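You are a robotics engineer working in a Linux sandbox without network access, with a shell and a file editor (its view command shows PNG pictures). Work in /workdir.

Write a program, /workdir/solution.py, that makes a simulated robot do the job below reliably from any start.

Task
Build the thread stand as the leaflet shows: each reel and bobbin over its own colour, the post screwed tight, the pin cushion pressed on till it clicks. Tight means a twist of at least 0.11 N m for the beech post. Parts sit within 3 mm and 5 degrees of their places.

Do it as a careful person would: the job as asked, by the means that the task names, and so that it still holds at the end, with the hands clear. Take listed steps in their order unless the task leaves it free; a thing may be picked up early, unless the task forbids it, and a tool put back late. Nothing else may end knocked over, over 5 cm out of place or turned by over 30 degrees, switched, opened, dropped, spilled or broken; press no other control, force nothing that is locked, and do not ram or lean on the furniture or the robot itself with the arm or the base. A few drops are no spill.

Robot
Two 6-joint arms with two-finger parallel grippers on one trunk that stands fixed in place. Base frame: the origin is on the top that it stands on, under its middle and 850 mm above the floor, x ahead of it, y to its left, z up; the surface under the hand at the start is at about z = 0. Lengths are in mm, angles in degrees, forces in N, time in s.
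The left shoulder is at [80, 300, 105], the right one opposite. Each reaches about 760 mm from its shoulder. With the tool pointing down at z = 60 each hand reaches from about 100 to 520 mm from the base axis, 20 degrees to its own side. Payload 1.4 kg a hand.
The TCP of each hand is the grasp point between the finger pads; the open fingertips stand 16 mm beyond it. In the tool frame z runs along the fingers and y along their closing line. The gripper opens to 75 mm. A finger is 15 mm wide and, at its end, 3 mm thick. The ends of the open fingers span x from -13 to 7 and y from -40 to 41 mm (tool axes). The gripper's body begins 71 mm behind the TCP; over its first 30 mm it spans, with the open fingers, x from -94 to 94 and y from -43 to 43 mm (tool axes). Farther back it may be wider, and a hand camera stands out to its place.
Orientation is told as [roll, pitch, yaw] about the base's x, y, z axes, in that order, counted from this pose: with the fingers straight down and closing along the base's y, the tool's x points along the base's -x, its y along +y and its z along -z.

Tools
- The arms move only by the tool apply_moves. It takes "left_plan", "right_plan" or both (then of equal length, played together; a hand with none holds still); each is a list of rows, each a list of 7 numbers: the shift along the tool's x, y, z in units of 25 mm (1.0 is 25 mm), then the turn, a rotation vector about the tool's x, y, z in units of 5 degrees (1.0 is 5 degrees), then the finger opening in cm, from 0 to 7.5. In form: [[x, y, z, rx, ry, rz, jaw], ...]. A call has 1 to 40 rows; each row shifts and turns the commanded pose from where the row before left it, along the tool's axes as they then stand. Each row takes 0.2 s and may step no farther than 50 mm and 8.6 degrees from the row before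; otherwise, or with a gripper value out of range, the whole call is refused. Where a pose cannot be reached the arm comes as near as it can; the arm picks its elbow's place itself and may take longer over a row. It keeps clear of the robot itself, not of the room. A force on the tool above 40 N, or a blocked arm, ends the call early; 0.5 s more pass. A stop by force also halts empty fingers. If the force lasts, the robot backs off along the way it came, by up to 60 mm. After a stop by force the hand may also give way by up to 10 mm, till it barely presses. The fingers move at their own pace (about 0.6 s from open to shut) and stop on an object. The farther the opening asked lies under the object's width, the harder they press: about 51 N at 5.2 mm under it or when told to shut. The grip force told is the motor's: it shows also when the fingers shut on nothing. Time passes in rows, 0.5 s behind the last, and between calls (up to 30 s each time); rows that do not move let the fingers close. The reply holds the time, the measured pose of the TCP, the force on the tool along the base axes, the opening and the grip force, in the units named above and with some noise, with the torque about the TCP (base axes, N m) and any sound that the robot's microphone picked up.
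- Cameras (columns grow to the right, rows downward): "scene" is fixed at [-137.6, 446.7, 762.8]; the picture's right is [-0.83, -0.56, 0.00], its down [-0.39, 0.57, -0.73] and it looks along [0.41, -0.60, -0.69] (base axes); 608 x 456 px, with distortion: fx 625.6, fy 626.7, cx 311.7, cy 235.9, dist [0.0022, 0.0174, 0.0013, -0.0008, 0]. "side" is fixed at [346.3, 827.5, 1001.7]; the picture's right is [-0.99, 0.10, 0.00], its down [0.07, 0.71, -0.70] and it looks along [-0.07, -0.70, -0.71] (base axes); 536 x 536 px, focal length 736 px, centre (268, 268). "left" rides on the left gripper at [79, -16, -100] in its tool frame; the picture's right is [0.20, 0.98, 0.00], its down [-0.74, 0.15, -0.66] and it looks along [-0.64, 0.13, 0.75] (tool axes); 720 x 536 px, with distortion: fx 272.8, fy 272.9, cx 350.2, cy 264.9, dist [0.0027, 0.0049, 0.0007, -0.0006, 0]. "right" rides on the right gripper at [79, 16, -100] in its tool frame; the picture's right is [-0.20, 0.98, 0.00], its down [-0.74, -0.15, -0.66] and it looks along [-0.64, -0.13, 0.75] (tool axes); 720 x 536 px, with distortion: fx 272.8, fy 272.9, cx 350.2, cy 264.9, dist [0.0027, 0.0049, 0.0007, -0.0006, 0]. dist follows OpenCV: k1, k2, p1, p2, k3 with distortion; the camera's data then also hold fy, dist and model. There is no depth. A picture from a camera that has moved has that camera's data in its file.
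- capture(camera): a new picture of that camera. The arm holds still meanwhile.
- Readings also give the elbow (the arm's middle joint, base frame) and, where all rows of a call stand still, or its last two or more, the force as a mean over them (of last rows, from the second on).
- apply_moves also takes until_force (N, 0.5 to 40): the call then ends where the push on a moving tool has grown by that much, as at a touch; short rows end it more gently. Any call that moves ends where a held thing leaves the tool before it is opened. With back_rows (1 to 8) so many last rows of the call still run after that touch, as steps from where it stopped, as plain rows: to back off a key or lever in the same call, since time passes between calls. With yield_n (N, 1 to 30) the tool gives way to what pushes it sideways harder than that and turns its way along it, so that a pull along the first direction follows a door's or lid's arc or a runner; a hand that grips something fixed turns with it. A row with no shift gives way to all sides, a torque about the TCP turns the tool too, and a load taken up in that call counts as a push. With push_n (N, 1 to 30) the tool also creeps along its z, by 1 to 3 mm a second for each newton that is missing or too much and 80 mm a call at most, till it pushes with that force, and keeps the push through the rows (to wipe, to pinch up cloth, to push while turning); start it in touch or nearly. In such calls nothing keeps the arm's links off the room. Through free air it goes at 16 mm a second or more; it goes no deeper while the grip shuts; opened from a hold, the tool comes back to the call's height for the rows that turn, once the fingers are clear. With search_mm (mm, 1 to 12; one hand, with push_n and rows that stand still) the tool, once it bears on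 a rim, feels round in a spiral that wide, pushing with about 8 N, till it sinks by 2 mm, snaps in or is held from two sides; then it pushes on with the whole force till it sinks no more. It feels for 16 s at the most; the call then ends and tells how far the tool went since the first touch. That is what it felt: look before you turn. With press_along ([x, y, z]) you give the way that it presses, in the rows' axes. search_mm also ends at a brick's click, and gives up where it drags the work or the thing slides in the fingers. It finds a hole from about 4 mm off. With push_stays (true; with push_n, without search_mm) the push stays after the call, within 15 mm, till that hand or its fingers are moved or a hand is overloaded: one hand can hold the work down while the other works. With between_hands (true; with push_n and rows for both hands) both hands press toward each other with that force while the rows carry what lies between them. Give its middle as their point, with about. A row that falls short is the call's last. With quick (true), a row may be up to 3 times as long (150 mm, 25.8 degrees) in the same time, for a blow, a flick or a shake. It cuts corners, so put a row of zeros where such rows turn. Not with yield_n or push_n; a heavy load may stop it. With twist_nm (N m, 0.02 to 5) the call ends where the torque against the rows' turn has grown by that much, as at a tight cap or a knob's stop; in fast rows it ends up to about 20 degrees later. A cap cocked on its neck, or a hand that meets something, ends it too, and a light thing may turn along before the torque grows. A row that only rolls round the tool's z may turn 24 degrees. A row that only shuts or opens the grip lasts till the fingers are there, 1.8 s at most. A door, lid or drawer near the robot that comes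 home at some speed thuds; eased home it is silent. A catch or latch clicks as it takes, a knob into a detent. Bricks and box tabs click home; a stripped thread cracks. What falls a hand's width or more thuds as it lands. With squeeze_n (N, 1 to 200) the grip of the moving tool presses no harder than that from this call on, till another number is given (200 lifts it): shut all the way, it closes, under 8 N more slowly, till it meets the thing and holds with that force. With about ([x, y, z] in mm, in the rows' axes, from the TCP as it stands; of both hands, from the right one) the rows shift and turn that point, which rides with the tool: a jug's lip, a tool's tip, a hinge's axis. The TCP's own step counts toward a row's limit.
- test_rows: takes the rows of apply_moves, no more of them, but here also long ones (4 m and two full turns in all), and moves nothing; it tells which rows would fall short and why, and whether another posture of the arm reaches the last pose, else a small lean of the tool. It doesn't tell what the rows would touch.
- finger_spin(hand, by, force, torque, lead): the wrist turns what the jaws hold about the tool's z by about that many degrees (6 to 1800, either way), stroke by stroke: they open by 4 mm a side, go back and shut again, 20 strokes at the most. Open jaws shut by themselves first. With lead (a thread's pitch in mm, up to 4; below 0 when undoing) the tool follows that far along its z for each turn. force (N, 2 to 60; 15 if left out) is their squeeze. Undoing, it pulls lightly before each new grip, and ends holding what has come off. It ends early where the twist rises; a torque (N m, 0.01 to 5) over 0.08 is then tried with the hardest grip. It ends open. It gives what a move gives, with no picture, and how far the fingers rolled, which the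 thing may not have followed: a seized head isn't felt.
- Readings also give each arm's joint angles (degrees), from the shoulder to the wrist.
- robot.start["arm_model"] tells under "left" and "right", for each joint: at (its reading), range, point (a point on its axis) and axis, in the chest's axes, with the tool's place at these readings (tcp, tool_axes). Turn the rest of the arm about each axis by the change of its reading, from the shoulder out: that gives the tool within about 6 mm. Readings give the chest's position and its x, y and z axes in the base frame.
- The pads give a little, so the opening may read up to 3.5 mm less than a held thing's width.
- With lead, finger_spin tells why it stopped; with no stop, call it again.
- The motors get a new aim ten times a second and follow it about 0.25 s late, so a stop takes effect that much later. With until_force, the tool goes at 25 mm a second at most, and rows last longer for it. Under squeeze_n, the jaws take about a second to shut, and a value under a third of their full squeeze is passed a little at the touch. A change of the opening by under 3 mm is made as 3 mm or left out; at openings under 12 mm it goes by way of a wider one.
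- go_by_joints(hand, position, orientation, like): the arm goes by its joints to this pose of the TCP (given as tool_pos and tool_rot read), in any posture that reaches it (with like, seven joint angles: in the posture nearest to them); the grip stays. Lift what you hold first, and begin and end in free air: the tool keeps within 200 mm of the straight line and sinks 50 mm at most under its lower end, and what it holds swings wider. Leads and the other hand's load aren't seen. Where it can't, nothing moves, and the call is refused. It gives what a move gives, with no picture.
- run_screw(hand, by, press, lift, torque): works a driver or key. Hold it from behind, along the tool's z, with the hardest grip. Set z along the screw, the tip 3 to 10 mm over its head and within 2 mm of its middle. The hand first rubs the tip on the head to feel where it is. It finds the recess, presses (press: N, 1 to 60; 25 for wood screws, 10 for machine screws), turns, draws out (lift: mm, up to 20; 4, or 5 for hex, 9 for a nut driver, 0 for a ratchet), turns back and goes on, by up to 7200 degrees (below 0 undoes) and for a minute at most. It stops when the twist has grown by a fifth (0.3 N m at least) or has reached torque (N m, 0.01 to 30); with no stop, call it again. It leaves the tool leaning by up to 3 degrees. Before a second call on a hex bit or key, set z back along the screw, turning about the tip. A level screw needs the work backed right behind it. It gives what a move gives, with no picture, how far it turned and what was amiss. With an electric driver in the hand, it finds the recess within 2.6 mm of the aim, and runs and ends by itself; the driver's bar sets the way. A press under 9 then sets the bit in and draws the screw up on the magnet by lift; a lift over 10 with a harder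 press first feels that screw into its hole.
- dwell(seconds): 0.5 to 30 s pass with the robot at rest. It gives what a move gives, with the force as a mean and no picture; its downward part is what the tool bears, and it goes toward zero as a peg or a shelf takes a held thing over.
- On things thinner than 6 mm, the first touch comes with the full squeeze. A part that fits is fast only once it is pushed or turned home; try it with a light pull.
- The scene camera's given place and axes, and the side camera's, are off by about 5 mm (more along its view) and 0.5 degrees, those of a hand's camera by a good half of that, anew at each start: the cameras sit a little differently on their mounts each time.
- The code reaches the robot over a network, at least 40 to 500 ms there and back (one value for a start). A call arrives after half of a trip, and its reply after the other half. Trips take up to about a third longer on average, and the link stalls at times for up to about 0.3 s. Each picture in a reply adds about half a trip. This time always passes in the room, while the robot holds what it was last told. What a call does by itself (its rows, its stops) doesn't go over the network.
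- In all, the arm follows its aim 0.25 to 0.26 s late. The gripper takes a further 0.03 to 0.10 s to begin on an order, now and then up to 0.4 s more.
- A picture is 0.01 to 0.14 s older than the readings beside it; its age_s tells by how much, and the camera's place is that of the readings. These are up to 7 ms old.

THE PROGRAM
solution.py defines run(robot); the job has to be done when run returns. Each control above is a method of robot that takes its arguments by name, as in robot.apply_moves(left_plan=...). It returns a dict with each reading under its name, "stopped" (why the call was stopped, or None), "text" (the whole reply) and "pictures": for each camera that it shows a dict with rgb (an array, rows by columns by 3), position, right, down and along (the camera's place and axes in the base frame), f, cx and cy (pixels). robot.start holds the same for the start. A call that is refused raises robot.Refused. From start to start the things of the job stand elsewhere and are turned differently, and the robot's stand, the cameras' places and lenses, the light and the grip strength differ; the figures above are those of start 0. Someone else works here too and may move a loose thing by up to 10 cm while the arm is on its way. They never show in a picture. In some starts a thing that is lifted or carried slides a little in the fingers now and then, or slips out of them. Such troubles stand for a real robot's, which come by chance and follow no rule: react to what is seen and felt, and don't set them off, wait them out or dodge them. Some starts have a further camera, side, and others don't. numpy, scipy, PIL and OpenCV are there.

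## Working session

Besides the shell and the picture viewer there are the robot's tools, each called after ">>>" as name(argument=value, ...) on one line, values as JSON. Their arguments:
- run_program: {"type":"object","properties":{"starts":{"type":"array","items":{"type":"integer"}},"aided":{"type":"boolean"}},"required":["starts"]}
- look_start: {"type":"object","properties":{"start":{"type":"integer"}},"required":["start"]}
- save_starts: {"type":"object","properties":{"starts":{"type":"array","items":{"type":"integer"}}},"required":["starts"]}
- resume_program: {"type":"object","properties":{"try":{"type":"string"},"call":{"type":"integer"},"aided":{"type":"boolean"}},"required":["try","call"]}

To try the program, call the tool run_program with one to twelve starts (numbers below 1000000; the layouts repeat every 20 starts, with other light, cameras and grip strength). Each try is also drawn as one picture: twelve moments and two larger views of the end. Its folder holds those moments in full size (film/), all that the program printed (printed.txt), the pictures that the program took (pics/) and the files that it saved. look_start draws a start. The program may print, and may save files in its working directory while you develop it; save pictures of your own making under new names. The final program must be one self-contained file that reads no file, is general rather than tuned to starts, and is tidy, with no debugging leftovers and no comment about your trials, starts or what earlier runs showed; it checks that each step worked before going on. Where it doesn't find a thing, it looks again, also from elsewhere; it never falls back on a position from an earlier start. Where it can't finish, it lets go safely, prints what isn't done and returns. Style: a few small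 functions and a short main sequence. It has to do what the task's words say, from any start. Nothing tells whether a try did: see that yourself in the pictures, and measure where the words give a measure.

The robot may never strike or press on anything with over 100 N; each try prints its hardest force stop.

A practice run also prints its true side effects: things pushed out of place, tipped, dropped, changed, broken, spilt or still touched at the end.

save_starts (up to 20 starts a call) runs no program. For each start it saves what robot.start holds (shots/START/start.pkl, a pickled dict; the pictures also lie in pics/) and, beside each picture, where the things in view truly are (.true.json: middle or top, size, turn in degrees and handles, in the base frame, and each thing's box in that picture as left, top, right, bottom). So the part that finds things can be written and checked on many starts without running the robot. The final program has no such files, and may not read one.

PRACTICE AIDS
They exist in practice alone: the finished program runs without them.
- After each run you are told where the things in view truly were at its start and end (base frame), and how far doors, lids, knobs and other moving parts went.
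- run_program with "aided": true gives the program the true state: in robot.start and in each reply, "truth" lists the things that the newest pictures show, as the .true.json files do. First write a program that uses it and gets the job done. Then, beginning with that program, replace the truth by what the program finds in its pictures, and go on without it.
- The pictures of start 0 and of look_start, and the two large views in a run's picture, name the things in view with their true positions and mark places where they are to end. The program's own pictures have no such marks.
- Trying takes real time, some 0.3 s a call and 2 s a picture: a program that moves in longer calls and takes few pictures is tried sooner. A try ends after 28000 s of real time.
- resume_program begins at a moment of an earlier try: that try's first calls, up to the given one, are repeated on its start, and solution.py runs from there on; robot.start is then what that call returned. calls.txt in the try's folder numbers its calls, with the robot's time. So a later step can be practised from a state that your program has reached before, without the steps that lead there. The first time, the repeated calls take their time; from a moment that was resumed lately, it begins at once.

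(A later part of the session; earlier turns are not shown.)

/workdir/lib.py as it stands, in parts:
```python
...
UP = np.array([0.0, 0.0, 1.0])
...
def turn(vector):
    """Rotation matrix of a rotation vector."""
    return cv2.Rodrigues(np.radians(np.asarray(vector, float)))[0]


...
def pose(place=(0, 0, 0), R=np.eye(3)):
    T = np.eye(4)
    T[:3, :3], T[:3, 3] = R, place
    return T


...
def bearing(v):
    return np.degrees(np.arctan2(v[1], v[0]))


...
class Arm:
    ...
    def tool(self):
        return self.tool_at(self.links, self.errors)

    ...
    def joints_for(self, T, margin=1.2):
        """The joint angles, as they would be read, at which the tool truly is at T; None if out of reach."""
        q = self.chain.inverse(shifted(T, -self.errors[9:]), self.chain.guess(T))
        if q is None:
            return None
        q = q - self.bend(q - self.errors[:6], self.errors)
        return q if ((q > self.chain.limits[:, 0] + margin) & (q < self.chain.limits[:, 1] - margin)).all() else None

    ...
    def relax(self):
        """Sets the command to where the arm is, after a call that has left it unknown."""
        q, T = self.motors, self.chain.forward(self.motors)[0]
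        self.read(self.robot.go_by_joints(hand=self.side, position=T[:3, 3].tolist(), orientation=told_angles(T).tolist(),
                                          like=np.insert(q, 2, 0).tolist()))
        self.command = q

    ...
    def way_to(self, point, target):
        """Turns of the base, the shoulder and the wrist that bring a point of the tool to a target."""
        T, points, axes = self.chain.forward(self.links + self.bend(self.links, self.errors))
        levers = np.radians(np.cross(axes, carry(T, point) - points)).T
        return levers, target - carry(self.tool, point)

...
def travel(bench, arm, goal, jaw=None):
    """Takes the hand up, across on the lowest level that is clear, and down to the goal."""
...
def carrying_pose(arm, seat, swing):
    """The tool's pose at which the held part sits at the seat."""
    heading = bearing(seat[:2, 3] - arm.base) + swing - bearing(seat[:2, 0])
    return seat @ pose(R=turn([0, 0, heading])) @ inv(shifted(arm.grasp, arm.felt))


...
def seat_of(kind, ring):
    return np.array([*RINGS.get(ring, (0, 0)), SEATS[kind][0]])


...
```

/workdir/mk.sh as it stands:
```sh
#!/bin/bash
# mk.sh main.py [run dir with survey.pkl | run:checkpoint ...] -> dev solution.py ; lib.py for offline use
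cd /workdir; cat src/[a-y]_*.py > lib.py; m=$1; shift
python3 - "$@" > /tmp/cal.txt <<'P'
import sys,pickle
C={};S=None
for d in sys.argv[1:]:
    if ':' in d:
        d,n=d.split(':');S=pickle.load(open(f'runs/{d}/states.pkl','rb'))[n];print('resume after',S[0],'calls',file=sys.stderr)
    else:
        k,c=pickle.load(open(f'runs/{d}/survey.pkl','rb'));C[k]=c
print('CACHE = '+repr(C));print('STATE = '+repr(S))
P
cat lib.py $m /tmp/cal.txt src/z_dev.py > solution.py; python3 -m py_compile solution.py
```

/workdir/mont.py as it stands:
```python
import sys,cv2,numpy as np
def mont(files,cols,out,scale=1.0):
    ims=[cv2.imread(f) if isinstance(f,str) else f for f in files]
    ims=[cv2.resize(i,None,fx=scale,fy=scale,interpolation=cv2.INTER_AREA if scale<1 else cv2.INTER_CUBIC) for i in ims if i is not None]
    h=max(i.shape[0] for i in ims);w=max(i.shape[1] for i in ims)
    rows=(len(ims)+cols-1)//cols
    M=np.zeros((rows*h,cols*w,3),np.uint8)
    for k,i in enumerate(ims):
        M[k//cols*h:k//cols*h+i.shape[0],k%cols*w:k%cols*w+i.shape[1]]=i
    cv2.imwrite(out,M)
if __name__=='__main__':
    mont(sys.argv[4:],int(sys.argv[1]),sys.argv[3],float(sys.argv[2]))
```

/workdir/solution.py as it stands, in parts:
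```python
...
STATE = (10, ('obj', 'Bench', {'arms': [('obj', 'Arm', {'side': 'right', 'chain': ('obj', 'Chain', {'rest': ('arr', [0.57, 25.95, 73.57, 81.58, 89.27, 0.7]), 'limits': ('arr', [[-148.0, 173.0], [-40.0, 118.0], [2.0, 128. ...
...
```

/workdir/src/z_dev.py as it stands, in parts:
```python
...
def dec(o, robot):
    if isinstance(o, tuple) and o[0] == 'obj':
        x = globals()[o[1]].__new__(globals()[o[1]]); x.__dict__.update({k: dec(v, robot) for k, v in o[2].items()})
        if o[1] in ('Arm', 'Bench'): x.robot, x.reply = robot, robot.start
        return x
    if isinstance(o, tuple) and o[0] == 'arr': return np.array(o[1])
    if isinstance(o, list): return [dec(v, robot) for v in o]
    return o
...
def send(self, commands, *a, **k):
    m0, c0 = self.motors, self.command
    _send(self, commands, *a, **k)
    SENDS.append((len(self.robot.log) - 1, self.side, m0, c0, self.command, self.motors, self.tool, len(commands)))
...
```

```bash
cd /workdir && cat src/d_arm.py
```

```text
# ---------------------------------------------------------------- the arms

JOINTS = [0, 1, 3, 4, 5, 6]
FRICTION = np.array([0.4, 0.3, 0.8, 0.75, 0.6, 0.6])     # how far an unloaded joint trails its command
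PLAY = np.array([0.18, 0.0, 0.0, 0.0, 0.06, 0.0])        # how far a link trails its motor
# Spread of what the readings miss: six joint offsets, sag of three joints per N m, shift of the arm's base.
ERROR_SPREAD = np.array([3.0] * 6 + [0.3] * 3 + [1.0, 1.0, 2.0])
JOINT_NOISE = 0.1


def read_pose(reply, side):
    roll, pitch, yaw = reply[side + "_tool_rot"]
    R = turn([0, 0, yaw]) @ turn([0, pitch, 0]) @ turn([roll, 0, 0])
    return pose(reply[side + "_tool_pos"], R @ hand_axes(0, 0))


def told_angles(T):
    """A tool pose's orientation as the robot tells it."""
    R = T[:3, :3] @ hand_axes(0, 0).T
    return np.degrees([np.arctan2(R[2, 1], R[2, 2]), -np.arcsin(R[2, 0]), np.arctan2(R[1, 0], R[0, 0])])


def squared(axes):
    """The rotation matrix nearest to three given axes."""
    u, _, v = np.linalg.svd(np.array(axes, float).T)
    return u @ v


class Chain:
    """An arm's kinematics."""

    def __init__(self, start, side):
        model, chest = start["arm_model"][side], np.array(start["chest position"])
        self.rest, self.limits = np.array(model["at"])[JOINTS], np.array(model["range"], float)[JOINTS]
        self.limits[1, 0], self.limits[2, 1] = -40, 128     # folded farther, the hand would meet the shoulder
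        self.points, self.axes = np.array(model["point"])[JOINTS] + chest, np.array(model["axis"])[JOINTS]
        self.axes /= norm(self.axes, axis=1, keepdims=True)
        self.tool = pose(model["tcp"] + chest, squared(model["tool_axes"]))

    def forward(self, q):
        """The tool's pose, and the joints' points and axes."""
        T, points, axes = np.eye(4), [], []
        for point, axis, angle in zip(self.points, self.axes, q - self.rest):
            points.append(T[:3, :3] @ point + T[:3, 3])
            axes.append(T[:3, :3] @ axis)
            R = turn(axis * angle)
            T = T @ pose(point - R @ point, R)
        return T @ self.tool, np.array(points), np.array(axes)

    def slopes(self, q):
        """The tool's pose, and its step for a degree of each joint."""
        T, points, axes = self.forward(q)
        return T, np.hstack([np.radians(np.cross(axes, T[:3, 3] - points)) @ T[:3, :3], axes @ T[:3, :3]]).T

    def guess(self, T):
        """Rough joint angles for a tool pose."""
        heading = bearing(T[:2, 3] - self.points[0, :2])
        swing = (bearing(T[:2, 1]) - 90 - heading + 180) % 360 - 180
        return np.array([heading * self.axes[0, 2], 20, 85, 65, 90, swing * self.axes[5, 2]])

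    def inverse(self, goal, q):
        """Joint angles near q that reach the goal, or None."""
        for _ in range(25):
            T, slopes = self.slopes(q)
            miss = step_to(T, goal)
            if np.abs(miss).max() < 2e-3:
                return q
            change = np.linalg.solve(slopes.T @ slopes + 1e-3 * np.eye(6), slopes.T @ miss)
            q = q + change * min(1, 25 / np.abs(change).max())
        return None

    def loads(self, q):
        """Torque of the arm's weight about its three pitch joints."""
        T, points, axes = self.forward(q)
        masses = np.array([1.5, 1.0, 0.4, 0.9])[:, None] * 9.81e-3
        middles = np.array([points[1:3].mean(0), points[2:4].mean(0), points[4], carry(T, [0, 0, -110])])
        return np.array([np.cross(UP, (masses * (middles - points[j]))[j - 1:].sum(0)) @ axes[j] for j in (1, 2, 3)])


class Arm:
    """One arm. Its poses are true ones: the readings, corrected by what its camera has taught."""

    def __init__(self, robot, side):
        self.robot, self.side, self.chain = robot, side, Chain(robot.start, side)
        self.base = self.chain.points[0, :2]
        self.errors, self.links = np.zeros(len(ERROR_SPREAD)), self.chain.rest
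        self.read(robot.start)
        self.command, self.jaw = self.motors, self.opening
        self.held = self.grasp = self.felt = None
        picture = robot.start["pictures"][side]
        camera = pose(picture["position"], squared([picture[k] for k in ("right", "down", "along")]))
        self.mount = inv(read_pose(robot.start, side)) @ camera

    def read(self, reply):
        self.reply, self.opening = reply, reply[self.side + "_grip_width"]
        self.motors = self.chain.inverse(read_pose(reply, self.side), np.array(reply[self.side + "_joint angles"])[JOINTS])
        self.links = np.clip(self.links, self.motors - PLAY, self.motors + PLAY)

    def bend(self, q, errors):
        return errors[:6] + np.r_[0, errors[6:9] * self.chain.loads(q), 0, 0]

    def tool_at(self, q, errors):
        return shifted(self.chain.forward(q + self.bend(q, errors))[0], errors[9:])

    @property
    def tool(self):
        return self.tool_at(self.links, self.errors)

    @property
    def tip(self):
        """The lower end of the held part in the tool's frame: as seen, and corrected by touch."""
        return self.grasp[:3, 3] + self.felt

    def joints_for(self, T, margin=1.2):
        """The joint angles, as they would be read, at which the tool truly is at T; None if out of reach."""
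        q = self.chain.inverse(shifted(T, -self.errors[9:]), self.chain.guess(T))
        if q is None:
            return None
        q = q - self.bend(q - self.errors[:6], self.errors)
        return q if ((q > self.chain.limits[:, 0] + margin) & (q < self.chain.limits[:, 1] - margin)).all() else None

    def send(self, commands, rest=1, **options):
        """Plays joint commands as rows."""
        rows, T = [], self.chain.forward(self.command)[0]
        for q in commands:
            goal = self.chain.forward(q)[0]
            step = step_to(T, goal)
            for left in range(int(max(norm(step[:3]) / 45, norm(step[3:]) / 8)) + 1, 0, -1):
                step = step_to(T, goal) / left
                rows.append([*(step[:3] / 25).tolist(), *(step[3:] / 5).tolist(), self.jaw / 10])
                T = nudged(T, step)
            self.command = q
        rows += [[0.0] * 6 + [self.jaw / 10]] * rest
        for i in range(0, len(rows), 40):
            self.read(self.robot.apply_moves(**{self.side + "_plan": rows[i:i + 40]}, **options))
            if self.reply["stopped"] or "out of reach" in self.reply["text"]:
                why = self.reply["stopped"] or "out of reach"
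                self.relax()
                raise Failed(f"the {self.side} arm was stopped: {why}")

    def relax(self):
        """Sets the command to where the arm is, after a call that has left it unknown."""
        q, T = self.motors, self.chain.forward(self.motors)[0]
        self.read(self.robot.go_by_joints(hand=self.side, position=T[:3, 3].tolist(), orientation=told_angles(T).tolist(),
                                          like=np.insert(q, 2, 0).tolist()))
        self.command = q

    def go(self, stops, pace=30.0, urge=0.0):
        """Takes the joints through the stops; each leads by its friction and play while it moves."""
        q, lead, commands = self.links, self.command - self.links, []
        for stop in stops:
            step = step_to(self.chain.forward(q)[0], self.chain.forward(stop)[0])
            count = int(max(norm(step[:3]) / pace, norm(step[3:]) / (pace / 5))) + 1
            push = np.clip((stop - q) / 0.1, -1, 1)
            drag = FRICTION + PLAY
            drag[1] += self.chain.loads(stop)[0] * (0.065 if push[1] > 0 else 0.12)
            if urge:
                drag = np.maximum(drag, np.sign(push) * lead + urge - np.abs(stop - q))
            lead = push * drag + (1 - np.abs(push)) * np.clip(lead, -FRICTION / 2, FRICTION / 2)
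            commands += [q + (stop - q) * (i + 1) / count + lead for i in range(count)]
            self.links, q = q, stop
        self.send(commands)

    def move(self, *goals, pace=30.0):
        stops = [self.joints_for(goal) for goal in goals]
        if any(stop is None for stop in stops):
            raise Failed(f"the {self.side} arm does not reach {goals[-1][:3, 3].round()}")
        self.go(stops, pace)

    def line(self, goal, pace=12.0):
        """Moves straight to the goal."""
        self.move(*between(self.tool, goal, pace), pace=pace + 1)

    def poise(self, goal, height):
        """Moves straight to where the shoulder alone has that height left to lower the tool to the goal."""
        q = self.joints_for(goal)
        if q is None:
            raise Failed(f"the {self.side} arm does not reach {goal[:3, 3].round()}")
        q[1] -= np.degrees(height / norm(goal[:2, 3] - self.base))
        self.line(self.tool_at(q, self.errors))

    def way_to(self, point, target):
        """Turns of the base, the shoulder and the wrist that bring a point of the tool to a target."""
        T, points, axes = self.chain.forward(self.links + self.bend(self.links, self.errors))
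        levers = np.radians(np.cross(axes, carry(T, point) - points)).T
        return levers, target - carry(self.tool, point)

    def off_line(self, point, target):
        """How far a point of the tool would pass by the target if the shoulder alone lowered it."""
        levers, miss = self.way_to(point, target)
        return norm(miss - levers[:, 1] * miss[2] / levers[2, 1])

    def aim(self, point, target, tolerance):
        """Sets the arm so that lowering it by its shoulder alone brings a point of the tool to the target."""
        for attempt in range(10):
            if self.off_line(point, target) < tolerance:
                return
            levers, miss = self.way_to(point, target)
            joints = [0, 1, 3 - attempt // 3 % 2]
            change = np.zeros(6)
            change[joints] = np.linalg.solve(levers[:, joints], miss)
            change[1] = 0
            change[np.abs(change) * norm(levers, axis=0) < tolerance / 2] = 0
            self.go([self.links + change], urge=0.15)

    def lower(self, point, height, pace=4.0):
        """Lowers a point of the tool by the shoulder alone, so that the other joints do not stir."""
        levers, miss = self.way_to(point, UP * height)
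        self.go([self.links + np.eye(6)[1] * miss[2] / levers[2, 1]], pace)

    def set_jaw(self, opening):
        self.jaw = float(opening)
        self.send([], rest=2)

    def spin(self, angle, torque, pitch):
        """Screws on what stands between the fingers; tells how far it turned and whether it got tight."""
        reply = self.robot.finger_spin(hand=self.side, by=angle, force=20, torque=torque, lead=pitch)
        self.read(reply)
        self.relax()
        return reply["fingers rolled"], "torque asked for" in reply["text"]

    def press(self, force):
        """Presses straight down; tells whether something clicked."""
        reply = self.robot.apply_moves(**{self.side + "_plan": [[0.0] * 6 + [self.jaw / 10]] * 10}, push_n=force,
                                       press_along=(-UP @ self.tool[:3, :3]).tolist())
        self.read(reply)
        self.relax()
        return "click" in reply["text"]

    def look(self):
        view = View(self.robot.capture(camera=self.side)["pictures"][self.side])
        view.arm, view.joints, view.opening = self, self.links, self.opening
        return self.locate(view)

    def locate(self, view):
        """Gives one of this arm's views the camera pose that the present calibration says."""
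        view.gripper = Gripper(self.tool_at(view.joints, self.errors), view.opening)
        view.pose = view.gripper.pose @ self.mount
        return view

    def facing(self, place, tilt, swing=0.0):
        """A tool pose at a place, facing away from the arm's base but for swing."""
        return pose(place, hand_axes(bearing(np.asarray(place)[:2] - self.base) + swing, tilt))


class Fix:
    """A sighting of a thing at rest, kept for the calibration."""

    def __init__(self, view, thing, seen):
        self.arm, self.joints, self.thing = view.arm, view.joints, thing
        self.in_tool = inv(view.gripper.pose) @ seen.pose
        ray = np.r_[(inv(seen.pose) @ view.pose)[:3, 3], 0, 0, 0] * (0.002 if thing.kind == "foot" else 0.01)
        self.spread = inv(seen.weight + 1e-6 * np.eye(6)) + np.outer(ray, ray)

    def miss(self, errors, step=np.zeros(6)):
        return step_to(self.arm.tool_at(self.joints, errors) @ self.in_tool, nudged(self.thing.pose, step))

    def linearised(self):
        """The miss, its slopes by the arm's errors and by the thing's place, and its weight."""
        errors = self.arm.errors
        miss = self.miss(errors)
        by_errors = np.array([self.miss(errors + 0.01 * e) - miss for e in np.eye(len(errors))]).T / 0.01
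        by_place = np.array([self.miss(errors, 0.01 * e) - miss for e in np.eye(6)[[0, 1, 5]]]).T / 0.01
        return miss, by_errors, by_place, inv(self.spread + JOINT_NOISE ** 2 * by_errors[:, :6] @ by_errors[:, :6].T)


def calibrate(fixes):
    """Fits the arms' errors and the things' places to the fixes."""
    arms, things = list({fix.arm: 0 for fix in fixes}), list({fix.thing: 0 for fix in fixes})
    size, split = len(ERROR_SPREAD), len(ERROR_SPREAD) * len(arms)
    prior = np.r_[np.tile(ERROR_SPREAD, len(arms)), np.full(3 * len(things), 100.0)] ** -2.0
    for tolerance in (200, 30, 10, 5, 4, 4):
        weight = np.diag(prior)
        pull = -prior * np.r_[np.concatenate([arm.errors for arm in arms]), np.zeros(3 * len(things))]
        for fix in fixes:
            miss, by_errors, by_place, trust = fix.linearised()
            slope = np.zeros((6, len(prior)))
            a, t = size * arms.index(fix.arm), split + 3 * things.index(fix.thing)
            slope[:, a:a + size], slope[:, t:t + 3] = by_errors, by_place
            trust = trust / (1 + miss @ trust @ miss / tolerance ** 2)
            weight += slope.T @ trust @ slope
            pull -= slope.T @ trust @ miss
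        change = np.linalg.solve(weight, pull)
        for arm, step in zip(arms, change[:split].reshape(-1, size)):
            arm.errors = arm.errors + step
        for thing, (x, y, yaw) in zip(things, change[split:].reshape(-1, 3)):
            thing.pose = nudged(thing.pose, [x, y, 0, 0, 0, yaw])
```

```bash
cd /workdir && cat src/e_bench.py src/f_job.py
```

```text
# ---------------------------------------------------------------- the bench

# Kind, colour, how many, and the height on which they stand at first.
KIT = [("post", "wood", 1, TRAY_FLOOR), ("spindle", "brass", 4, RACK_FLOOR), ("cushion", "purple", 1, TRAY_FLOOR)] + [
    (kind, colour, 1, TRAY_FLOOR) for kind in ("reel", "bobbin") for colour in RINGS]
# Views of the whole bench: distance from the arm's base, bearing inward, height, tilt, swing.
OVERVIEW = [(250, -12, 185, 12, 0), (290, 5, 180, 15, 25), (220, 25, 175, 5, 0), (250, 50, 180, 10, 0),
            (300, 45, 175, 18, -20)]
# Views of the foot: distance before it, to its side, height, tilt, swing.
CLOSE_VIEWS = [(30, 40, 170, 18, 20), (70, -40, 150, 30, -25), (20, -30, 120, 20, 25), (40, 30, 100, 27, -20),
               (90, 0, 120, 40, 0), (-10, 0, 110, 10, 0), (0, 0, 70, 20, 0)]
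PARKED = (240, -25, 200, 15)
UPRIGHT = [6, 6, 3, 1, 1, 0.01]
TRAVEL_HEIGHT = 215.0


def overview_pose(arm, distance, inward, height, tilt, swing=0):
    place = arm.base + distance * turn([0, 0, -inward * np.sign(arm.base[1])])[:2, 0]
    return arm.facing(np.r_[place, height], tilt, swing)


def above(arm, place, least_tilt=10, height=TRAVEL_HEIGHT):
    """A pose for travelling over everything, as upright as the arm can hold it."""
    for tilt in range(int(least_tilt), 60, 3):
        T = arm.facing(np.r_[place[:2], height], tilt)
        if arm.joints_for(T, 4) is not None:
            return T
    raise Failed(f"the {arm.side} arm does not reach over {np.round(place[:2])}")


def park(arm):
    arm.move(above(arm, arm.tool[:3, 3]), overview_pose(arm, *PARKED))


class Bench:
    """The arms, and what they know of the foot and the parts."""

    def __init__(self, robot):
        self.arms = [Arm(robot, side) for side in ("right", "left")]
        self.stand, self.parts = Stand(), []

    def survey(self):
        """Calibrates both arms on the foot, then finds the parts."""
        views, fixes = [], []
        for arm in self.arms:
            arm.move(above(arm, arm.tool[:3, 3], height=175))
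            park(arm)
        for arm in self.arms:
            views += self.study_foot(arm, fixes)
            park(arm)
        for view in views:
            view.arm.locate(view)
        for kind, colour, count, floor in KIT:
            self.parts += find_parts(views, kind, colour, count, floor, fixes)
        calibrate(fixes)

    def study_foot(self, arm, fixes):
        foot, views = self.stand, []
        for place in OVERVIEW:
            arm.move(overview_pose(arm, *place))
            views.append(arm.look())
        arm.mount = find_mount(views, arm.mount)
        for view in views:
            seen = find_foot(arm.locate(view), np.array([20, 20, 15, 4, 4, 4.0]))
            if seen.score > 0.7 and seen.count > 120:
                fixes.append(Fix(view, foot, seen))
                foot.pose = pose([*seen.pose[:2, 3], FOOT_TOP], turn([0, 0, bearing(seen.pose[:2, 0])]))
        if not any(fix.arm is arm for fix in fixes):
            raise Failed("the foot is not to be seen")
        for before, aside, height, tilt, swing in CLOSE_VIEWS:
            calibrate(fixes)
            middle = foot.pose[:3, 3]
            offset = turn([0, 0, bearing(middle[:2] - arm.base) + swing]) @ [-before, aside, height - FOOT_TOP]
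            T = arm.facing(middle + offset, tilt, swing)
            if arm.joints_for(T, 4) is not None:
                arm.move(T)
                view = arm.look()
                seen = sight(view, foot, [8, 8, 8, 2, 2, 2], search=15)
                if seen.score > 0.7:
                    fixes.append(Fix(view, foot, seen))
        calibrate(fixes)
        return views


def find_parts(views, kind, colour, count, floor, fixes):
    """The parts of one kind and colour on which the views agree best."""
    sightings = [(view, seen) for view in views for seen in candidates(view, kind, colour, floor, UPRIGHT, count=count + 2)]
    parts = []
    while sightings and len(parts) < count:
        places = np.array([seen.pose[:2, 3] for _, seen in sightings])
        votes = np.array([seen.score ** 4 * min(seen.count, 60) for _, seen in sightings])
        near = norm(places[:, None] - places, axis=2) < 9
        group = near[(near @ votes).argmax()]
        middle = np.average(places[group], 0, votes[group])
        parts.append(Part(kind, colour, pose([*middle, floor])))
        fixes += [Fix(view, parts[-1], seen) for view, seen in itertools.compress(sightings, group) if seen.score > 0.55]
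        sightings = list(itertools.compress(sightings, norm(places - middle, axis=1) > 30))
    return parts


# ---------------------------------------------------------------- planning

# Where each kind is gripped: height on the part, its width there, and how far beyond the TCP that lies.
HOLDS = {"post": (78, 26.2, 0), "spindle": (62, 5.6, 0), "reel": (30, 30.6, 0), "bobbin": (9, 20.4, 10),
         "cushion": (20, 46.4, 0)}
# How high over the foot each kind sits, and how far it slides from where it begins to go on.
SEATS = {"post": (1.6, 11.7), "spindle": (-PIN_LENGTH, 18.0), "reel": (8.6, 62.4), "bobbin": (50.6, 20.4),
         "cushion": (96.7, 12.0)}
ROOM = 8.0      # between each open finger and the part
WAY_ROOM = 16.0
HOVER = 52.0    # from where the hand looks at a part before it takes it
Plan = namedtuple("Plan", "arm tilt pick_swing place_swing")


def grip_pose(arm, part, T, tilt, swing):
    """The tool's pose for holding a part that is at T."""
    height, _, beyond = HOLDS[part.kind]
    return nudged(arm.facing(carry(T, UP * height), tilt, swing), [0, 0, -beyond, 0, 0, 0])


def obstacles(bench, part, around=None):
    """Points on all other things, but for those that stand right at a given place."""
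    points = np.vstack([thing.skin() for thing in [bench.stand, *bench.parts] if thing is not part])
    return points if around is None else points[norm(points[:, :2] - around[:2], axis=1) > 18]


def clearance(T, opening, points):
    near = points[norm(points - T[:3, 3], axis=1) < 190]
    camera_height = carry(T, [98, 0, -76])[2] - FOOT_TOP
    return Gripper(T, opening, (BODY, CAMERA)).distance(near, gap=False).min(initial=camera_height)


def best_swing(bench, arm, part, T, tilt, rise):
    """The merit of the best swing for gripping a part at T and moving it up by rise, and that swing."""
    points, best = obstacles(bench, part, T[:3, 3]), (-np.inf, 0)
    for swing in sorted(range(-108, 109, 12), key=abs):
        poses = [raised(grip_pose(arm, part, T, tilt, swing), h) for h in np.linspace(0, rise, 4)]
        if 10 - abs(swing) / 25 > best[0] and all(arm.joints_for(P, 3) is not None for P in poses[::3]):
            room = min(clearance(P, HOLDS[part.kind][1] + 2 * ROOM, points) for P in poses)
            best = max(best, (min(room, 10) - abs(swing) / 25, swing))
    return best


def plan_for(bench, part, seat, rise, tilts=(12, 17, 22, 28, 35)):
    """The best arm and grip for taking a part to a seat, or None."""
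    merits = {}
    for arm, tilt in itertools.product(bench.arms, tilts):
        (pick, pick_swing), (place, place_swing) = (best_swing(bench, arm, part, T, tilt, h)
                                                    for T, h in ((part.pose, HOVER if tilt else 25), (seat, rise)))
        strain = tilt / 8 + norm(seat[:2, 3] - arm.base) / 150
        merits[Plan(arm, tilt, pick_swing, place_swing)] = min(pick, place) + (pick + place) / 10 - strain
    best = max(merits, key=merits.get)
    return best if merits[best] > -8 else None


def lifted(arm, T, height):
    """T raised to a height, and tilted as far as that takes."""
    T = raised(T, max(height - T[2, 3], 0))
    axis = turn([0, 0, bearing(T[:2, 3] - arm.base)])[:, 1]
    for tilt in (0, -4, 4, -8, 8, -12, -16, -20, -25, -30):
        there = pose(T[:3, 3], turn(tilt * axis) @ T[:3, :3])
        if arm.joints_for(there, 2.5) is not None:
            return there
    return None


def travel(bench, arm, goal, jaw=None):
    """Takes the hand up, across on the lowest level that is clear, and down to the goal."""
    for other in bench.arms:
        if other is not arm and norm(other.tool[:2, 3] - overview_pose(other, *PARKED)[:2, 3]) > 30:
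            travel(bench, other, overview_pose(other, *PARKED))
    points, best, jaw = obstacles(bench, arm.held), (-np.inf, None), arm.jaw if jaw is None else jaw
    for height in range(90, 271, 15):
        corners = [arm.tool, lifted(arm, arm.tool, height), lifted(arm, goal, height), goal]
        if best[0] < WAY_ROOM and all(corner is not None for corner in corners):
            legs = [between(A, B, 22) for A, B in zip(corners, corners[1:])]
            room = min(min(clearance(P, max(arm.opening, jaw), points), swept(arm, P, points))
                       for P in corners[1:2] + legs[1])
            if room > best[0] and all(arm.joints_for(P) is not None for leg in legs for P in leg):
                best = room, legs
    if best[0] < WAY_ROOM / 2:
        raise Failed(f"the {arm.side} arm finds no clear way to {goal[:3, 3].round()}")
    up, across, down = best[1]
    if up[-1][2, 3] > arm.tool[2, 3] + 2:
        arm.move(*up)
    arm.jaw = jaw
    arm.move(*across, *down)


def swept(arm, T, points):
    """The room round what the hand holds when it is at T."""
    if arm.held is None:
        return np.inf
    arm.held.pose = T @ arm.grasp
    return arm.held.distance(points).min(initial=arm.held.pose[2, 3] - FOOT_TOP + 18)


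# ---------------------------------------------------------------- handling

IN_HAND = [2, 1, 2, 1, 0.05, 0.01]
TCP = np.zeros(3)


def see(bench, view, thing, spread, search=12):
    """Corrects a thing's pose by a view, if that shows it."""
    seen = sight(view, thing, spread, [t for t in [bench.stand, *bench.parts] if t is not thing], search)
    if seen.score > 0.4:
        thing.pose = seen.pose
    return seen.score > 0.4


def look_at_held(bench, arm):
    arm.held.pose = arm.tool @ arm.grasp
    view = arm.look()
    if arm.opening < HOLDS[arm.held.kind][1] - 4.5 or not see(bench, view, arm.held, IN_HAND, 6):
        raise Failed(f"the {arm.held.name} is not in the hand")
    arm.grasp = inv(arm.tool) @ arm.held.pose
    return view


def take(bench, part, plan):
    arm, width = plan.arm, HOLDS[part.kind][1]

    def grip():
        return grip_pose(arm, part, part.pose, plan.tilt, plan.pick_swing)
    travel(bench, arm, lifted(arm, raised(grip(), HOVER), 0), width + 2 * ROOM)
    if not see(bench, arm.look(), part, [5, 5, 2, 0.7, 0.7, 0.01], 15):
        raise Failed(f"the {part.name} is not where it was")
    if norm(arm.tool[:2, 3] - grip()[:2, 3]) > 4:
        arm.move(lifted(arm, raised(grip(), HOVER), 0))
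    arm.poise(grip(), 9)
    if not see(bench, arm.look(), part, [2, 2, 1, 0.5, 0.5, 0.01]):
        raise Failed(f"the {part.name} is not where it was")
    arm.aim(TCP, grip()[:3, 3], 1.3)
    arm.lower(TCP, grip()[2, 3])
    arm.set_jaw(0)
    grasp = inv(arm.tool) @ part.pose
    axis = grasp[:3, 2] * [1, 0, 1] / norm(grasp[::2, 2])
    arm.held, arm.grasp = part, pose(grasp[:3, 3] * [1, 0, 1], np.c_[np.cross([0, 1, 0], axis), [0, 1, 0], axis])
    part.sunk, arm.felt = 0.0, np.zeros(3)
    arm.line(raised(arm.tool, 25))
    look_at_held(bench, arm)


def carrying_pose(arm, seat, swing):
    """The tool's pose at which the held part sits at the seat."""
    heading = bearing(seat[:2, 3] - arm.base) + swing - bearing(seat[:2, 0])
    return seat @ pose(R=turn([0, 0, heading])) @ inv(shifted(arm.grasp, arm.felt))


def held_off(bench, arm, place):
    """Where the held part is, counted from a place on the stand."""
    return carry(inv(bench.stand.pose), carry(arm.tool, arm.tip)) - place


def look_at_both(bench, arm):
    if not see(bench, look_at_held(bench, arm), bench.stand, [3, 3, 2, 1, 1, 1]):
        raise Failed("the foot is not where it was")


def line_up(bench, arm, entry, swing, tolerance):
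    """Brings the held part to just above a place on the stand, so that lowering it takes it there."""
    def over(height):
        return carrying_pose(arm, bench.stand.pose @ pose(entry + UP * height), swing)
    travel(bench, arm, over(18))
    look_at_both(bench, arm)
    arm.poise(over(0), 6)
    for _ in range(4):
        arm.aim(arm.tip, carry(bench.stand.pose, entry), 0.8 * tolerance)
        look_at_both(bench, arm)
        if arm.off_line(arm.tip, carry(bench.stand.pose, entry)) < tolerance:
            return


def lower_to(bench, arm, place):
    arm.lower(arm.tip, carry(bench.stand.pose, place)[2])


def learn_from_touch(bench, arm, rim):
    """The held part bears on a rim of known height: that tells how far along the camera's ray it is."""
    ray = arm.tip - arm.mount[:3, 3]
    arm.felt = arm.felt - ray * np.clip(held_off(bench, arm, rim)[2], -3, 3) / (arm.tool[2, :3] @ ray)


def let_go(arm, rise):
    part = arm.held
    part.pose = arm.tool @ arm.grasp
    arm.set_jaw(HOLDS[part.kind][1] + 2 * ROOM)
    arm.held = None
    arm.line(raised(arm.tool, rise))
```

```bash
cd /workdir && cat src/g_steps.py src/z_dev.py x7.py; cat rl.py sv.py sends.py
```

```text
# ---------------------------------------------------------------- the steps

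TWIST = 0.18        # N m, with a margin over the 0.11 that count as tight
PITCH = 1.0
RELAY = np.array([-52.0, 0.0, 0.0])     # free spot on the foot at which one hand leaves the post for the other
STEPS = [("post", None)] + [(kind, ring) for kind in ("spindle", "reel", "bobbin")
                            for ring in ("green", "yellow", "blue", "red")] + [("cushion", None)]


def seat_of(kind, ring):
    return np.array([*RINGS.get(ring, (0, 0)), SEATS[kind][0]])


def start_on(bench, part, plan, seat):
    """Takes a part and lowers it until it has begun to go on its seat."""
    arm, entry = plan.arm, seat + UP * SEATS[part.kind][1]
    take(bench, part, plan)
    for _ in range(4):
        line_up(bench, arm, entry, plan.place_swing, 1.2 if part.kind in ("reel", "bobbin") else 0.7)
        print('lined', held_off(bench, arm, entry), round(lean_of(inv(bench.stand.pose) @ arm.tool @ arm.grasp), 1))
        lower_to(bench, arm, entry - UP * 6)
        look_at_both(bench, arm)
        print('lowered', held_off(bench, arm, entry))
        if held_off(bench, arm, entry)[2] < -2.5:
            return
        learn_from_touch(bench, arm, entry)
        arm.line(raised(arm.tool, 14))
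    raise Failed(f"the {part.name} does not go on")


def slide_home(bench, plan, seat):
    arm = plan.arm
    arm.poise(carrying_pose(arm, bench.stand.pose @ pose(seat), plan.place_swing), 5)
    lower_to(bench, arm, seat - UP * 2)
    print('home', held_off(bench, arm, seat), arm.reply[arm.side + '_ft_force'])


def hand_over(bench, post):
    spot = bench.stand.pose @ pose(RELAY)
    plan = plan_for(bench, post, spot, 25)
    take(bench, post, plan)
    travel(bench, plan.arm, carrying_pose(plan.arm, raised(spot, 18), plan.place_swing))
    look_at_both(bench, plan.arm)
    slide_home(bench, plan, RELAY)
    let_go(plan.arm, 50)


def screw_tight(bench, post, plan, seat):
    arm = plan.arm
    let_go(arm, 15)
    for _ in range(10):
        post.pose = bench.stand.pose @ pose(seat + UP * 2)
        grip = grip_pose(arm, post, post.pose, 0, 0)
        arm.line(raised(grip, 18))
        view = arm.look()
        if not (see(bench, view, bench.stand, [3, 3, 2, 1, 1, 1]) and see(bench, view, post, [2, 2, 3, 1, 1, 0.01])):
            raise Failed("the post is not on its stud")
        arm.line(raised(grip_pose(arm, post, bench.stand.pose @ pose(seat), 0, 0), 5))
        rolled, tight = arm.spin(360, TWIST, PITCH)
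        print('spin', rolled, tight, carry(inv(bench.stand.pose), post.pose[:3, 3]))
        if tight and rolled < 20:
            arm.line(raised(arm.tool, 25))
            return
    raise Failed("the post does not get tight")


def confirm(bench, arm, part, seat):
    view = arm.look()
    see(bench, view, bench.stand, [3, 3, 2, 1, 1, 1])
    part.pose, part.sunk = bench.stand.pose @ pose(seat), max(-seat[2], 0)
    if not see(bench, view, part, [2, 2, 3, 2, 2, 0.01], 8):
        raise Failed(f"the {part.name} is not on its seat")
    print('confirm', part.name, step_to(bench.stand.pose @ pose(seat), part.pose))
    part.pose = pose(seat)
    bench.parts.remove(part)
    bench.stand.parts.append(part)


def mount(bench, kind, ring):
    seat = seat_of(kind, ring)
    parts = [p for p in bench.parts if p.kind == kind and (kind not in ("reel", "bobbin") or p.colour == ring)]
    part = min(parts, key=lambda p: p.pose[1, 3])
    rise = SEATS[kind][1] + 18
    if kind == "post":
        plan = plan_for(bench, part, bench.stand.pose @ pose(seat), rise, [0])
        if plan is None:
            hand_over(bench, part)
            plan = plan_for(bench, part, bench.stand.pose @ pose(seat), rise, [0])
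    else:
        plan = plan_for(bench, part, bench.stand.pose @ pose(seat), rise)
    print(kind, ring, plan.arm.side, plan[1:])
    start_on(bench, part, plan, seat)
    if kind == "post":
        screw_tight(bench, part, plan, seat)
    else:
        if kind == "cushion":
            checkpoint(bench, 'press')
            print(plan.arm.press(25), text(plan.arm.robot.log[-2][2]), held_off(bench, plan.arm, seat))
        else:
            slide_home(bench, plan, seat)
        let_go(plan.arm, 30)
    confirm(bench, plan.arm, part, seat)

# ---- development only
import pickle, time, traceback
np.set_printoptions(precision=2, suppress=True, linewidth=200)
class Tap:
    def __init__(s, robot):
        s.robot, s.start, s.Refused, s.log, s.truth = robot, robot.start, robot.Refused, [], robot.start.get('truth')
    def __getattr__(s, name):
        def call(**kw):
            o = getattr(s.robot, name)(**kw)
            s.truth = o.get('truth', s.truth)
            s.log.append((name, kw, o))
            return o
        return call
def truth(robot, word):
    return [t for t in robot.truth if word in t['name']]
_look = Arm.look
VIEWS = []
def look(self):
    v = _look(self)
    VIEWS.append((len(self.robot.log) - 1, self.side, v.joints, v.opening, v.gripper.pose, v.pose))
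    return v
Arm.look = look
_survey = Bench.survey
def survey(b):
    st = b.arms[0].robot.start
    key = repr((st['left_tool_pos'], st['right_tool_pos']))
    if key in CACHE:
        arms, foot, parts = CACHE[key]
        for a, (e, m) in zip(b.arms, arms):
            a.errors, a.mount = np.array(e), np.array(m)
            a.move(above(a, a.tool[:3, 3], height=175)); park(a)
        b.stand.pose = np.array(foot)
        b.parts = [Part(k, c, np.array(T)) for k, c, T in parts]
    else:
        _survey(b)
    c = ([(a.errors.tolist(), a.mount.tolist()) for a in b.arms], b.stand.pose.tolist(), [(p.kind, p.colour, p.pose.tolist()) for p in b.parts])
    pickle.dump((key, c), open('survey.pkl', 'wb'))
    pickle.dump([(a.errors, a.mount) for a in b.arms] + [b.stand.pose], open('cal.pkl', 'wb'))
Bench.survey = survey
_see = see
def see(bench, view, thing, spread, search=12):
    before = thing.pose
    _sight = globals()['sight']; got = []
    def sight_(*a, **k):
        got.append(_sight(*a, **k)); return got[-1]
    globals()['sight'] = sight_
    try: ok = _see(bench, view, thing, spread, search)
    finally: globals()['sight'] = _sight
    SEEN.append((VIEWS[-1][0], thing.kind, getattr(thing, 'colour', None), getattr(thing, 'sunk', 0) if thing.kind != 'foot' else [(p.kind, p.colour, p.pose) for p in thing.parts], before, thing.pose, got[-1].score, spread))
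    if VERBOSE or got[-1].score < 0.6: print(' see', VIEWS[-1][0], thing.name, round(got[-1].score, 2), got[-1].count, step_to(before, thing.pose)[:5].round(1))
    return ok
SEEN = []
_run = run
def run(robot):
    tap = Tap(robot)
    try:
        _run(tap)
    except Exception:
        print(traceback.format_exc()[-1500:])
    finally:
        for n, kw, o in tap.log:
            for p in o.get('pictures', {}).values():
                p['rgb'] = cv2.imencode('.png', p['rgb'])[1]
        pickle.dump((robot.start, tap.log, VIEWS, SEEN, SENDS), open('log.pkl', 'wb'))

def enc(o):
    if isinstance(o, (Bench, Arm, Chain, Stand, Part)):
        return ('obj', type(o).__name__, {k: enc(v) for k, v in o.__dict__.items() if k not in ('robot', 'reply')})
    if isinstance(o, list): return [enc(v) for v in o]
    if isinstance(o, np.ndarray): return ('arr', o.tolist())
    if isinstance(o, np.generic): return o.item()
    return o
def dec(o, robot):
    if isinstance(o, tuple) and o[0] == 'obj':
        x = globals()[o[1]].__new__(globals()[o[1]]); x.__dict__.update({k: dec(v, robot) for k, v in o[2].items()})
        if o[1] in ('Arm', 'Bench'): x.robot, x.reply = robot, robot.start
        return x
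    if isinstance(o, tuple) and o[0] == 'arr': return np.array(o[1])
    if isinstance(o, list): return [dec(v, robot) for v in o]
    return o
STATES = {}
def checkpoint(b, name):
    r = b.arms[0].robot
    STATES[name] = (len(r.log), enc(b)); pickle.dump(STATES, open('states.pkl', 'wb'))
    print('== checkpoint', name, 'after', len(r.log), 'calls')
def tr(robot, word, near=0):
    ts = [t for t in robot.truth if word in t['name'] and 'tray' not in t['name']]
    t = min(ts, key=lambda t: norm(np.array(t['centre']) - near), default=None)
    return t and (t['centre'], t['yaw'], t['tilt'], t['foot_top_z'][0])
def text(o): return [l for l in o['text'].split('\n') if not l.startswith(('left_', 'right_', 'chest', 'right joints', 'left joints'))]
SENDS = []
_send = Arm.send
def send(self, commands, *a, **k):
    m0, c0 = self.motors, self.command
    _send(self, commands, *a, **k)
    SENDS.append((len(self.robot.log) - 1, self.side, m0, c0, self.command, self.motors, self.tool, len(commands)))
Arm.send = send
VERBOSE = False
def run(robot):
    if STATE: b = dec(STATE[1], robot)
    else: b = Bench(robot); b.survey()
    for kind, ring in STEPS[len(b.stand.parts):]:
        mount(b, kind, ring)
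        print(tr(robot, kind, b.stand.pose[:3, 3] + seat_of(kind, ring)), tr(robot, 'foot'))
        checkpoint(b, str(len(b.stand.parts)))
    for a in b.arms: travel(b, a, overview_pose(a, *PARKED))
import pickle,cv2,numpy as np
np.set_printoptions(precision=2,suppress=True,linewidth=200)
def load(d):
    st,L,V=pickle.load(open(f'runs/{d}/log.pkl','rb'))[:3]
    return st,L,V
def pic(o,c):
    p=dict(o['pictures'][c]);p['rgb']=cv2.imdecode(p['rgb'],1);return p
if __name__=='__main__':
    import sys
    st,L,V=load(sys.argv[1]);a,b=int(sys.argv[2]),int(sys.argv[3])
    for i,(n,kw,o) in list(enumerate(L))[a:b]:
        k={x:(len(y) if 'plan' in x else y) for x,y in kw.items()}
        h='left' if 'left_plan' in kw or kw.get('hand')=='left' else 'right'
        t=[l for l in o['text'].split('\n') if not l.startswith(('left_','right_','chest','t:'))]
        print(i,n,k,o.get('t'),o.get(h+'_tool_pos'),o.get(h+'_ft_force'),o.get(h+'_grip_width'),o.get('stopped'),' | '.join(t)[:int(sys.argv[4]) if len(sys.argv)>4 else 200] if n!='capture' else '')
from ov import *
import sys
def seen(d):
    st,arms,V=views(d);S=pickle.load(open(f'runs/{d}/log.pkl','rb'))[3];out=[]
    for i,kind,col,sunk,T0,T1,sc,spread in S:
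        t=Stand(T1) if kind=='foot' else Part(kind,col,T1)
        if kind=='foot' and sunk: t.parts=[Part(*p) for p in sunk]
        if kind!='foot': t.sunk=sunk
        out.append((i,V[i],t,T0,sc,spread))
    return out
if __name__=='__main__':
    want=[int(a) for a in sys.argv[2].split(',')];foot=len(sys.argv)>3 and 'f' in sys.argv[3];draw=not(len(sys.argv)>3 and 'n' in sys.argv[3])
    ims=[]
    for i,v,t,T0,sc,sp in seen(sys.argv[1]):
        if i in want and (t.kind=='foot')==foot:
            im=crop(v,t,size=460,pad=20,draw=draw);cv2.putText(im,f'{i} {sc:.2f}',(5,20),0,.7,(255,255,255),2);ims.append(im)
    save(ims,min(4,len(ims)))
import pickle,sys,numpy as np
from lib import *
np.set_printoptions(precision=2,suppress=True,linewidth=200,sign=' ',floatmode='fixed')
S=pickle.load(open(f'runs/{sys.argv[1]}/log.pkl','rb'))[4];prev={}
for i,h,m0,c0,c1,m1,T,n in S:
    tip=carry(T,[0,0,0]) if len(sys.argv)>4 else T[:3,3]-UP*62;R=turn([0,0,bearing(tip[:2]-[60,300 if h=='left' else -300])])
    if int(sys.argv[2])<=i<int(sys.argv[3]) and h in prev: print(i,n,'push',(c1-m0)[:5],'dq',(m1-m0)[:5],'lag',(c1-m1)[:5],'d',(tip-prev[h])@R)
    prev[h]=tip
```

```bash
cd /workdir; cat x8.py; cat lagdata.py; cat ov.py; ls runs runs/016_start17 runs/014_start17; cat shots/17/*scene*.true.json | head -c 3000
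```

```text
VERBOSE = False
def slide(arm, target, joint, over, extra):
    levers, miss = arm.way_to(arm.tip, target)
    miss[:2] *= 1 + over / norm(miss[:2])
    joints = [0, 1, joint]; change = np.zeros(6)
    change[joints] = np.linalg.solve(levers[:, joints], miss)
    radial = abs(change[joint]) * norm(levers[:2, joint])
    change[joint] += np.sign(change[joint]) * extra * min(radial / 2, 1)
    arm.go([arm.links + change], pace=2)
def run(robot):
    b = dec(STATE[1], robot); arm = b.arms[1]
    part = sorted([p for p in b.parts if p.kind == 'spindle'], key=lambda p: p.pose[1, 3])[1]; arm.held = part
    seat = seat_of('spindle', 'blue'); entry = seat + UP * 18
    rng = np.random.default_rng(0)
    for i in range(12):
        e = entry + 2.5 * circle(6)[i % 6]; joint = 3
        over = lambda h: carrying_pose(arm, b.stand.pose @ pose(e + UP * h), 0)
        travel(b, arm, over(20))
        if i % 4 == 0: see(b, arm.look(), b.stand, [3, 3, 2, 1, 1, 1])
        arm.poise(over(0), 9); arm.aim(arm.tip, carry(b.stand.pose, e), 0.7); p0 = held_off(b, arm, entry)
        lower_to(b, arm, entry - UP * 4); P = [held_off(b, arm, entry)]
        for k in range(4):
            if P[-1][2] < -1.5: break
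            slide(arm, carry(b.stand.pose, entry - UP * (3 if i < 6 else 5)), joint, 0.5, 0.3 + 0.2 * k); P.append(held_off(b, arm, entry))
        print(i, p0.round(1), *[p.round(1) for p in P], tr(robot, 'foot')[:2])
        arm.line(raised(arm.tool, 10 - held_off(b, arm, entry)[2]))
from lib import *
from rl import *
class Rb: pass
def lagdata(d):
    st,L,V=load(d);rb=Rb();rb.start=st;out=[]
    for h in ('right','left'):
        A=Arm(rb,h);T=read_pose(st,h);c=A.motors
        for i,(n,kw,o) in enumerate(L):
            if n=='go_by_joints' and kw['hand']==h:
                T=read_pose({h+'_tool_pos':kw['position'],h+'_tool_rot':kw['orientation']},h);A.read(o);c=A.chain.inverse(T,A.motors)
            if h+'_plan' in kw or kw.get('hand')==h and n!='go_by_joints':
                if 'out of reach' in o['text'] or o['stopped'] or len(kw)>1: T=None
                if T is None: continue
                cs=[c]
                for r in kw[h+'_plan']: T=nudged(T,np.r_[np.array(r[:3])*25,np.array(r[3:6])*5]);cs.append(A.chain.inverse(T,cs[-1]))
                q0=A.motors;A.read(o);c=cs[-1];cs=np.array(cs)
                last=cs[-1]-cs[max(-len(cs),-5)]
                out.append((h,i,A.motors,c-A.motors,last,A.motors-q0,A.chain.loads(A.motors)))
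    return out
if __name__=='__main__':
    import sys
    D=[]
    for d in sys.argv[1:]: D+=lagdata(d)
    import matplotlib;matplotlib.use('Agg')
from lib import *
from rl import *
from mont import mont
class Rb: pass
def views(d,cal=None):
    st,L,V=load(d);rb=Rb();rb.start=st
    arms={h:Arm(rb,h) if len(st['pictures'])>1 else None for h in('right','left')}
    if cal:
        c=pickle.load(open(f'runs/{d}/cal.pkl','rb'))
        for a,(e,m) in zip(arms.values(),c): a.errors,a.mount=e,m
    out={}
    for i,h,j,w,Tg,Tc,*extra in V:
        v=View(pic(L[i][2],h));v.arm,v.joints,v.opening=arms[h],j,w;v.truth=L[i][2].get('truth')
        if cal: arms[h].locate(v)
        else: v.gripper=Gripper(Tg,w);v.pose=Tc
        out[i]=v;v.extra=extra
    return st,arms,out
def crop(v,thing,T=None,k=6,pad=12,draw=True,size=420,others=()):
    old=thing.pose
    if T is not None: thing.pose=T
    o=v.outline(thing,others)
    P=v.pixels(carry(thing.pose,np.array([r[0] for r in thing.outline(v.pose[:3,3])])));thing.pose=old
    c=(P.min(0)+P.max(0))/2;half=(P.max(0)-P.min(0)).max()/2+pad;k=size/2/half
    M=np.array([[-k,0,size/2+k*c[0]],[0,-k,size/2+k*c[1]]])
    im=cv2.warpAffine(v.rgb,M,(size,size),flags=cv2.INTER_CUBIC).clip(0,255).astype(np.uint8)
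    if draw:
        for p in o.pixels: cv2.circle(im,tuple((M@np.r_[p,1]).round().astype(int).tolist()),1,(0,255,255),-1)
    return im
def save(ims,cols,name='v/m1.png'):
    s=ims[0].shape;ims=list(ims)+[np.zeros(s,np.uint8)]*(-len(ims)%cols)
    cv2.imwrite(name,np.vstack([np.hstack(ims[i:i+cols]) for i in range(0,len(ims),cols)])[...,::-1])
def rect(v,T,R,H,k=6,z0=-12):
    eye=carry(inv(T),v.pose[:3,3]);b=np.radians(bearing(eye));d=norm(eye[:2])
    r,z=np.meshgrid(np.arange(-R,R,1/k),np.arange(H,z0,-1/k))
    a=b+np.sign(r)*np.arccos(np.clip(np.abs(r)/d,-1,1))
    P=np.stack([np.abs(r)*np.cos(a),np.abs(r)*np.sin(a),z],-1)
    px=v.pixels(carry(T,P)).astype('f');im=cv2.remap(v.rgb,px[...,0],px[...,1],cv2.INTER_CUBIC).clip(0,255).astype(np.uint8)
    for zz in range(-10,int(H),5):
        y=int((H-zz)*k);im[y,::(3 if zz%10==0 else 8)]=(0,255,255)
        if zz%10==0: cv2.putText(im,str(zz),(0,y-2),0,.4,(0,0,255),1)
    for rr in range(-int(R//5)*5,int(R),5): im[::8,int((rr+R)*k)]=(0,255,255)
    return im
runs:
002_start0
003_start0
003_start10
003_start17
004_start17
005_start17
006_start17
007_start17
008_start17
009_start17
010_start17
011_start17
012_start17
013_start17
014_start17
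015_start17
016_start17

runs/014_start17:
calls.txt
film
film.png
log.pkl
pics
printed.txt
solution.py
states.pkl

runs/016_start17:
calls.txt
film
film.png
log.pkl
pics
printed.txt
solution.pycat: 'shots/17/*scene*.true.json': No such file or directory
```

View /workdir/start0/pics/000_scene.png

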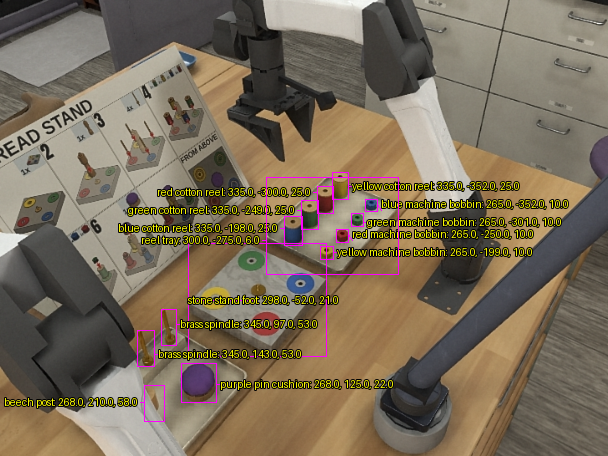

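```bash
cd /workdir && cat > x9.py <<'E'
VERBOSE = False
def run(robot):
    b = dec(STATE[1], robot); arm = b.arms[1]
    part = sorted([p for p in b.parts if p.kind == 'spindle'], key=lambda p: p.pose[1, 3])[1]; arm.held = part
    seat = seat_of('spindle', 'blue'); entry = seat + UP * 18
    rng = np.random.default_rng(0)
    over = lambda h: carrying_pose(arm, b.stand.pose @ pose(entry + UP * h), 0)
    travel(b, arm, over(30)); arm.relax()
    q0 = arm.joints_for(over(25)); print(q0)
    levers, _ = arm.way_to(arm.tip, np.zeros(3)); R = turn([0, 0, bearing(arm.tool[:2, 3] - arm.base)]); print(R.T @ levers)
    for d, n in (([2, -2, 2.5, 2.5, 2, 2], 4), ([2, -2, 2.5, 2.5, 2, 2], 12), ([2, -2, -2.5, -2.5, 2, 2], 4), ([2, -2, -2.5, -2.5, 2, 2], 12), ([-2, -2, 2.5, -2.5, -2, -2], 8), ([-2, -2, -2.5, 2.5, -2, -2], 8)):
        d = np.array(d, float); E = []
        for i in range(8):
            q = q0 + (rng.normal(0, 0.2, 6) if i >= 4 else 0)
            arm.send([q + d / 2, q + d, q + d, q + d] + [q + d * (1 - (k + 1) / n) for k in range(n)], rest=1)
            E.append(arm.motors - q)
        E = np.array(E); P = E @ (R.T @ levers).T
        print(d, n, 'mean', E.mean(0), 'sd same', E[:4].std(0), 'sd all', E.std(0), 'tip sd', P.std(0))
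E
./mk.sh x9.py 015_start17:held
```

```text
resume after 10 calls
```

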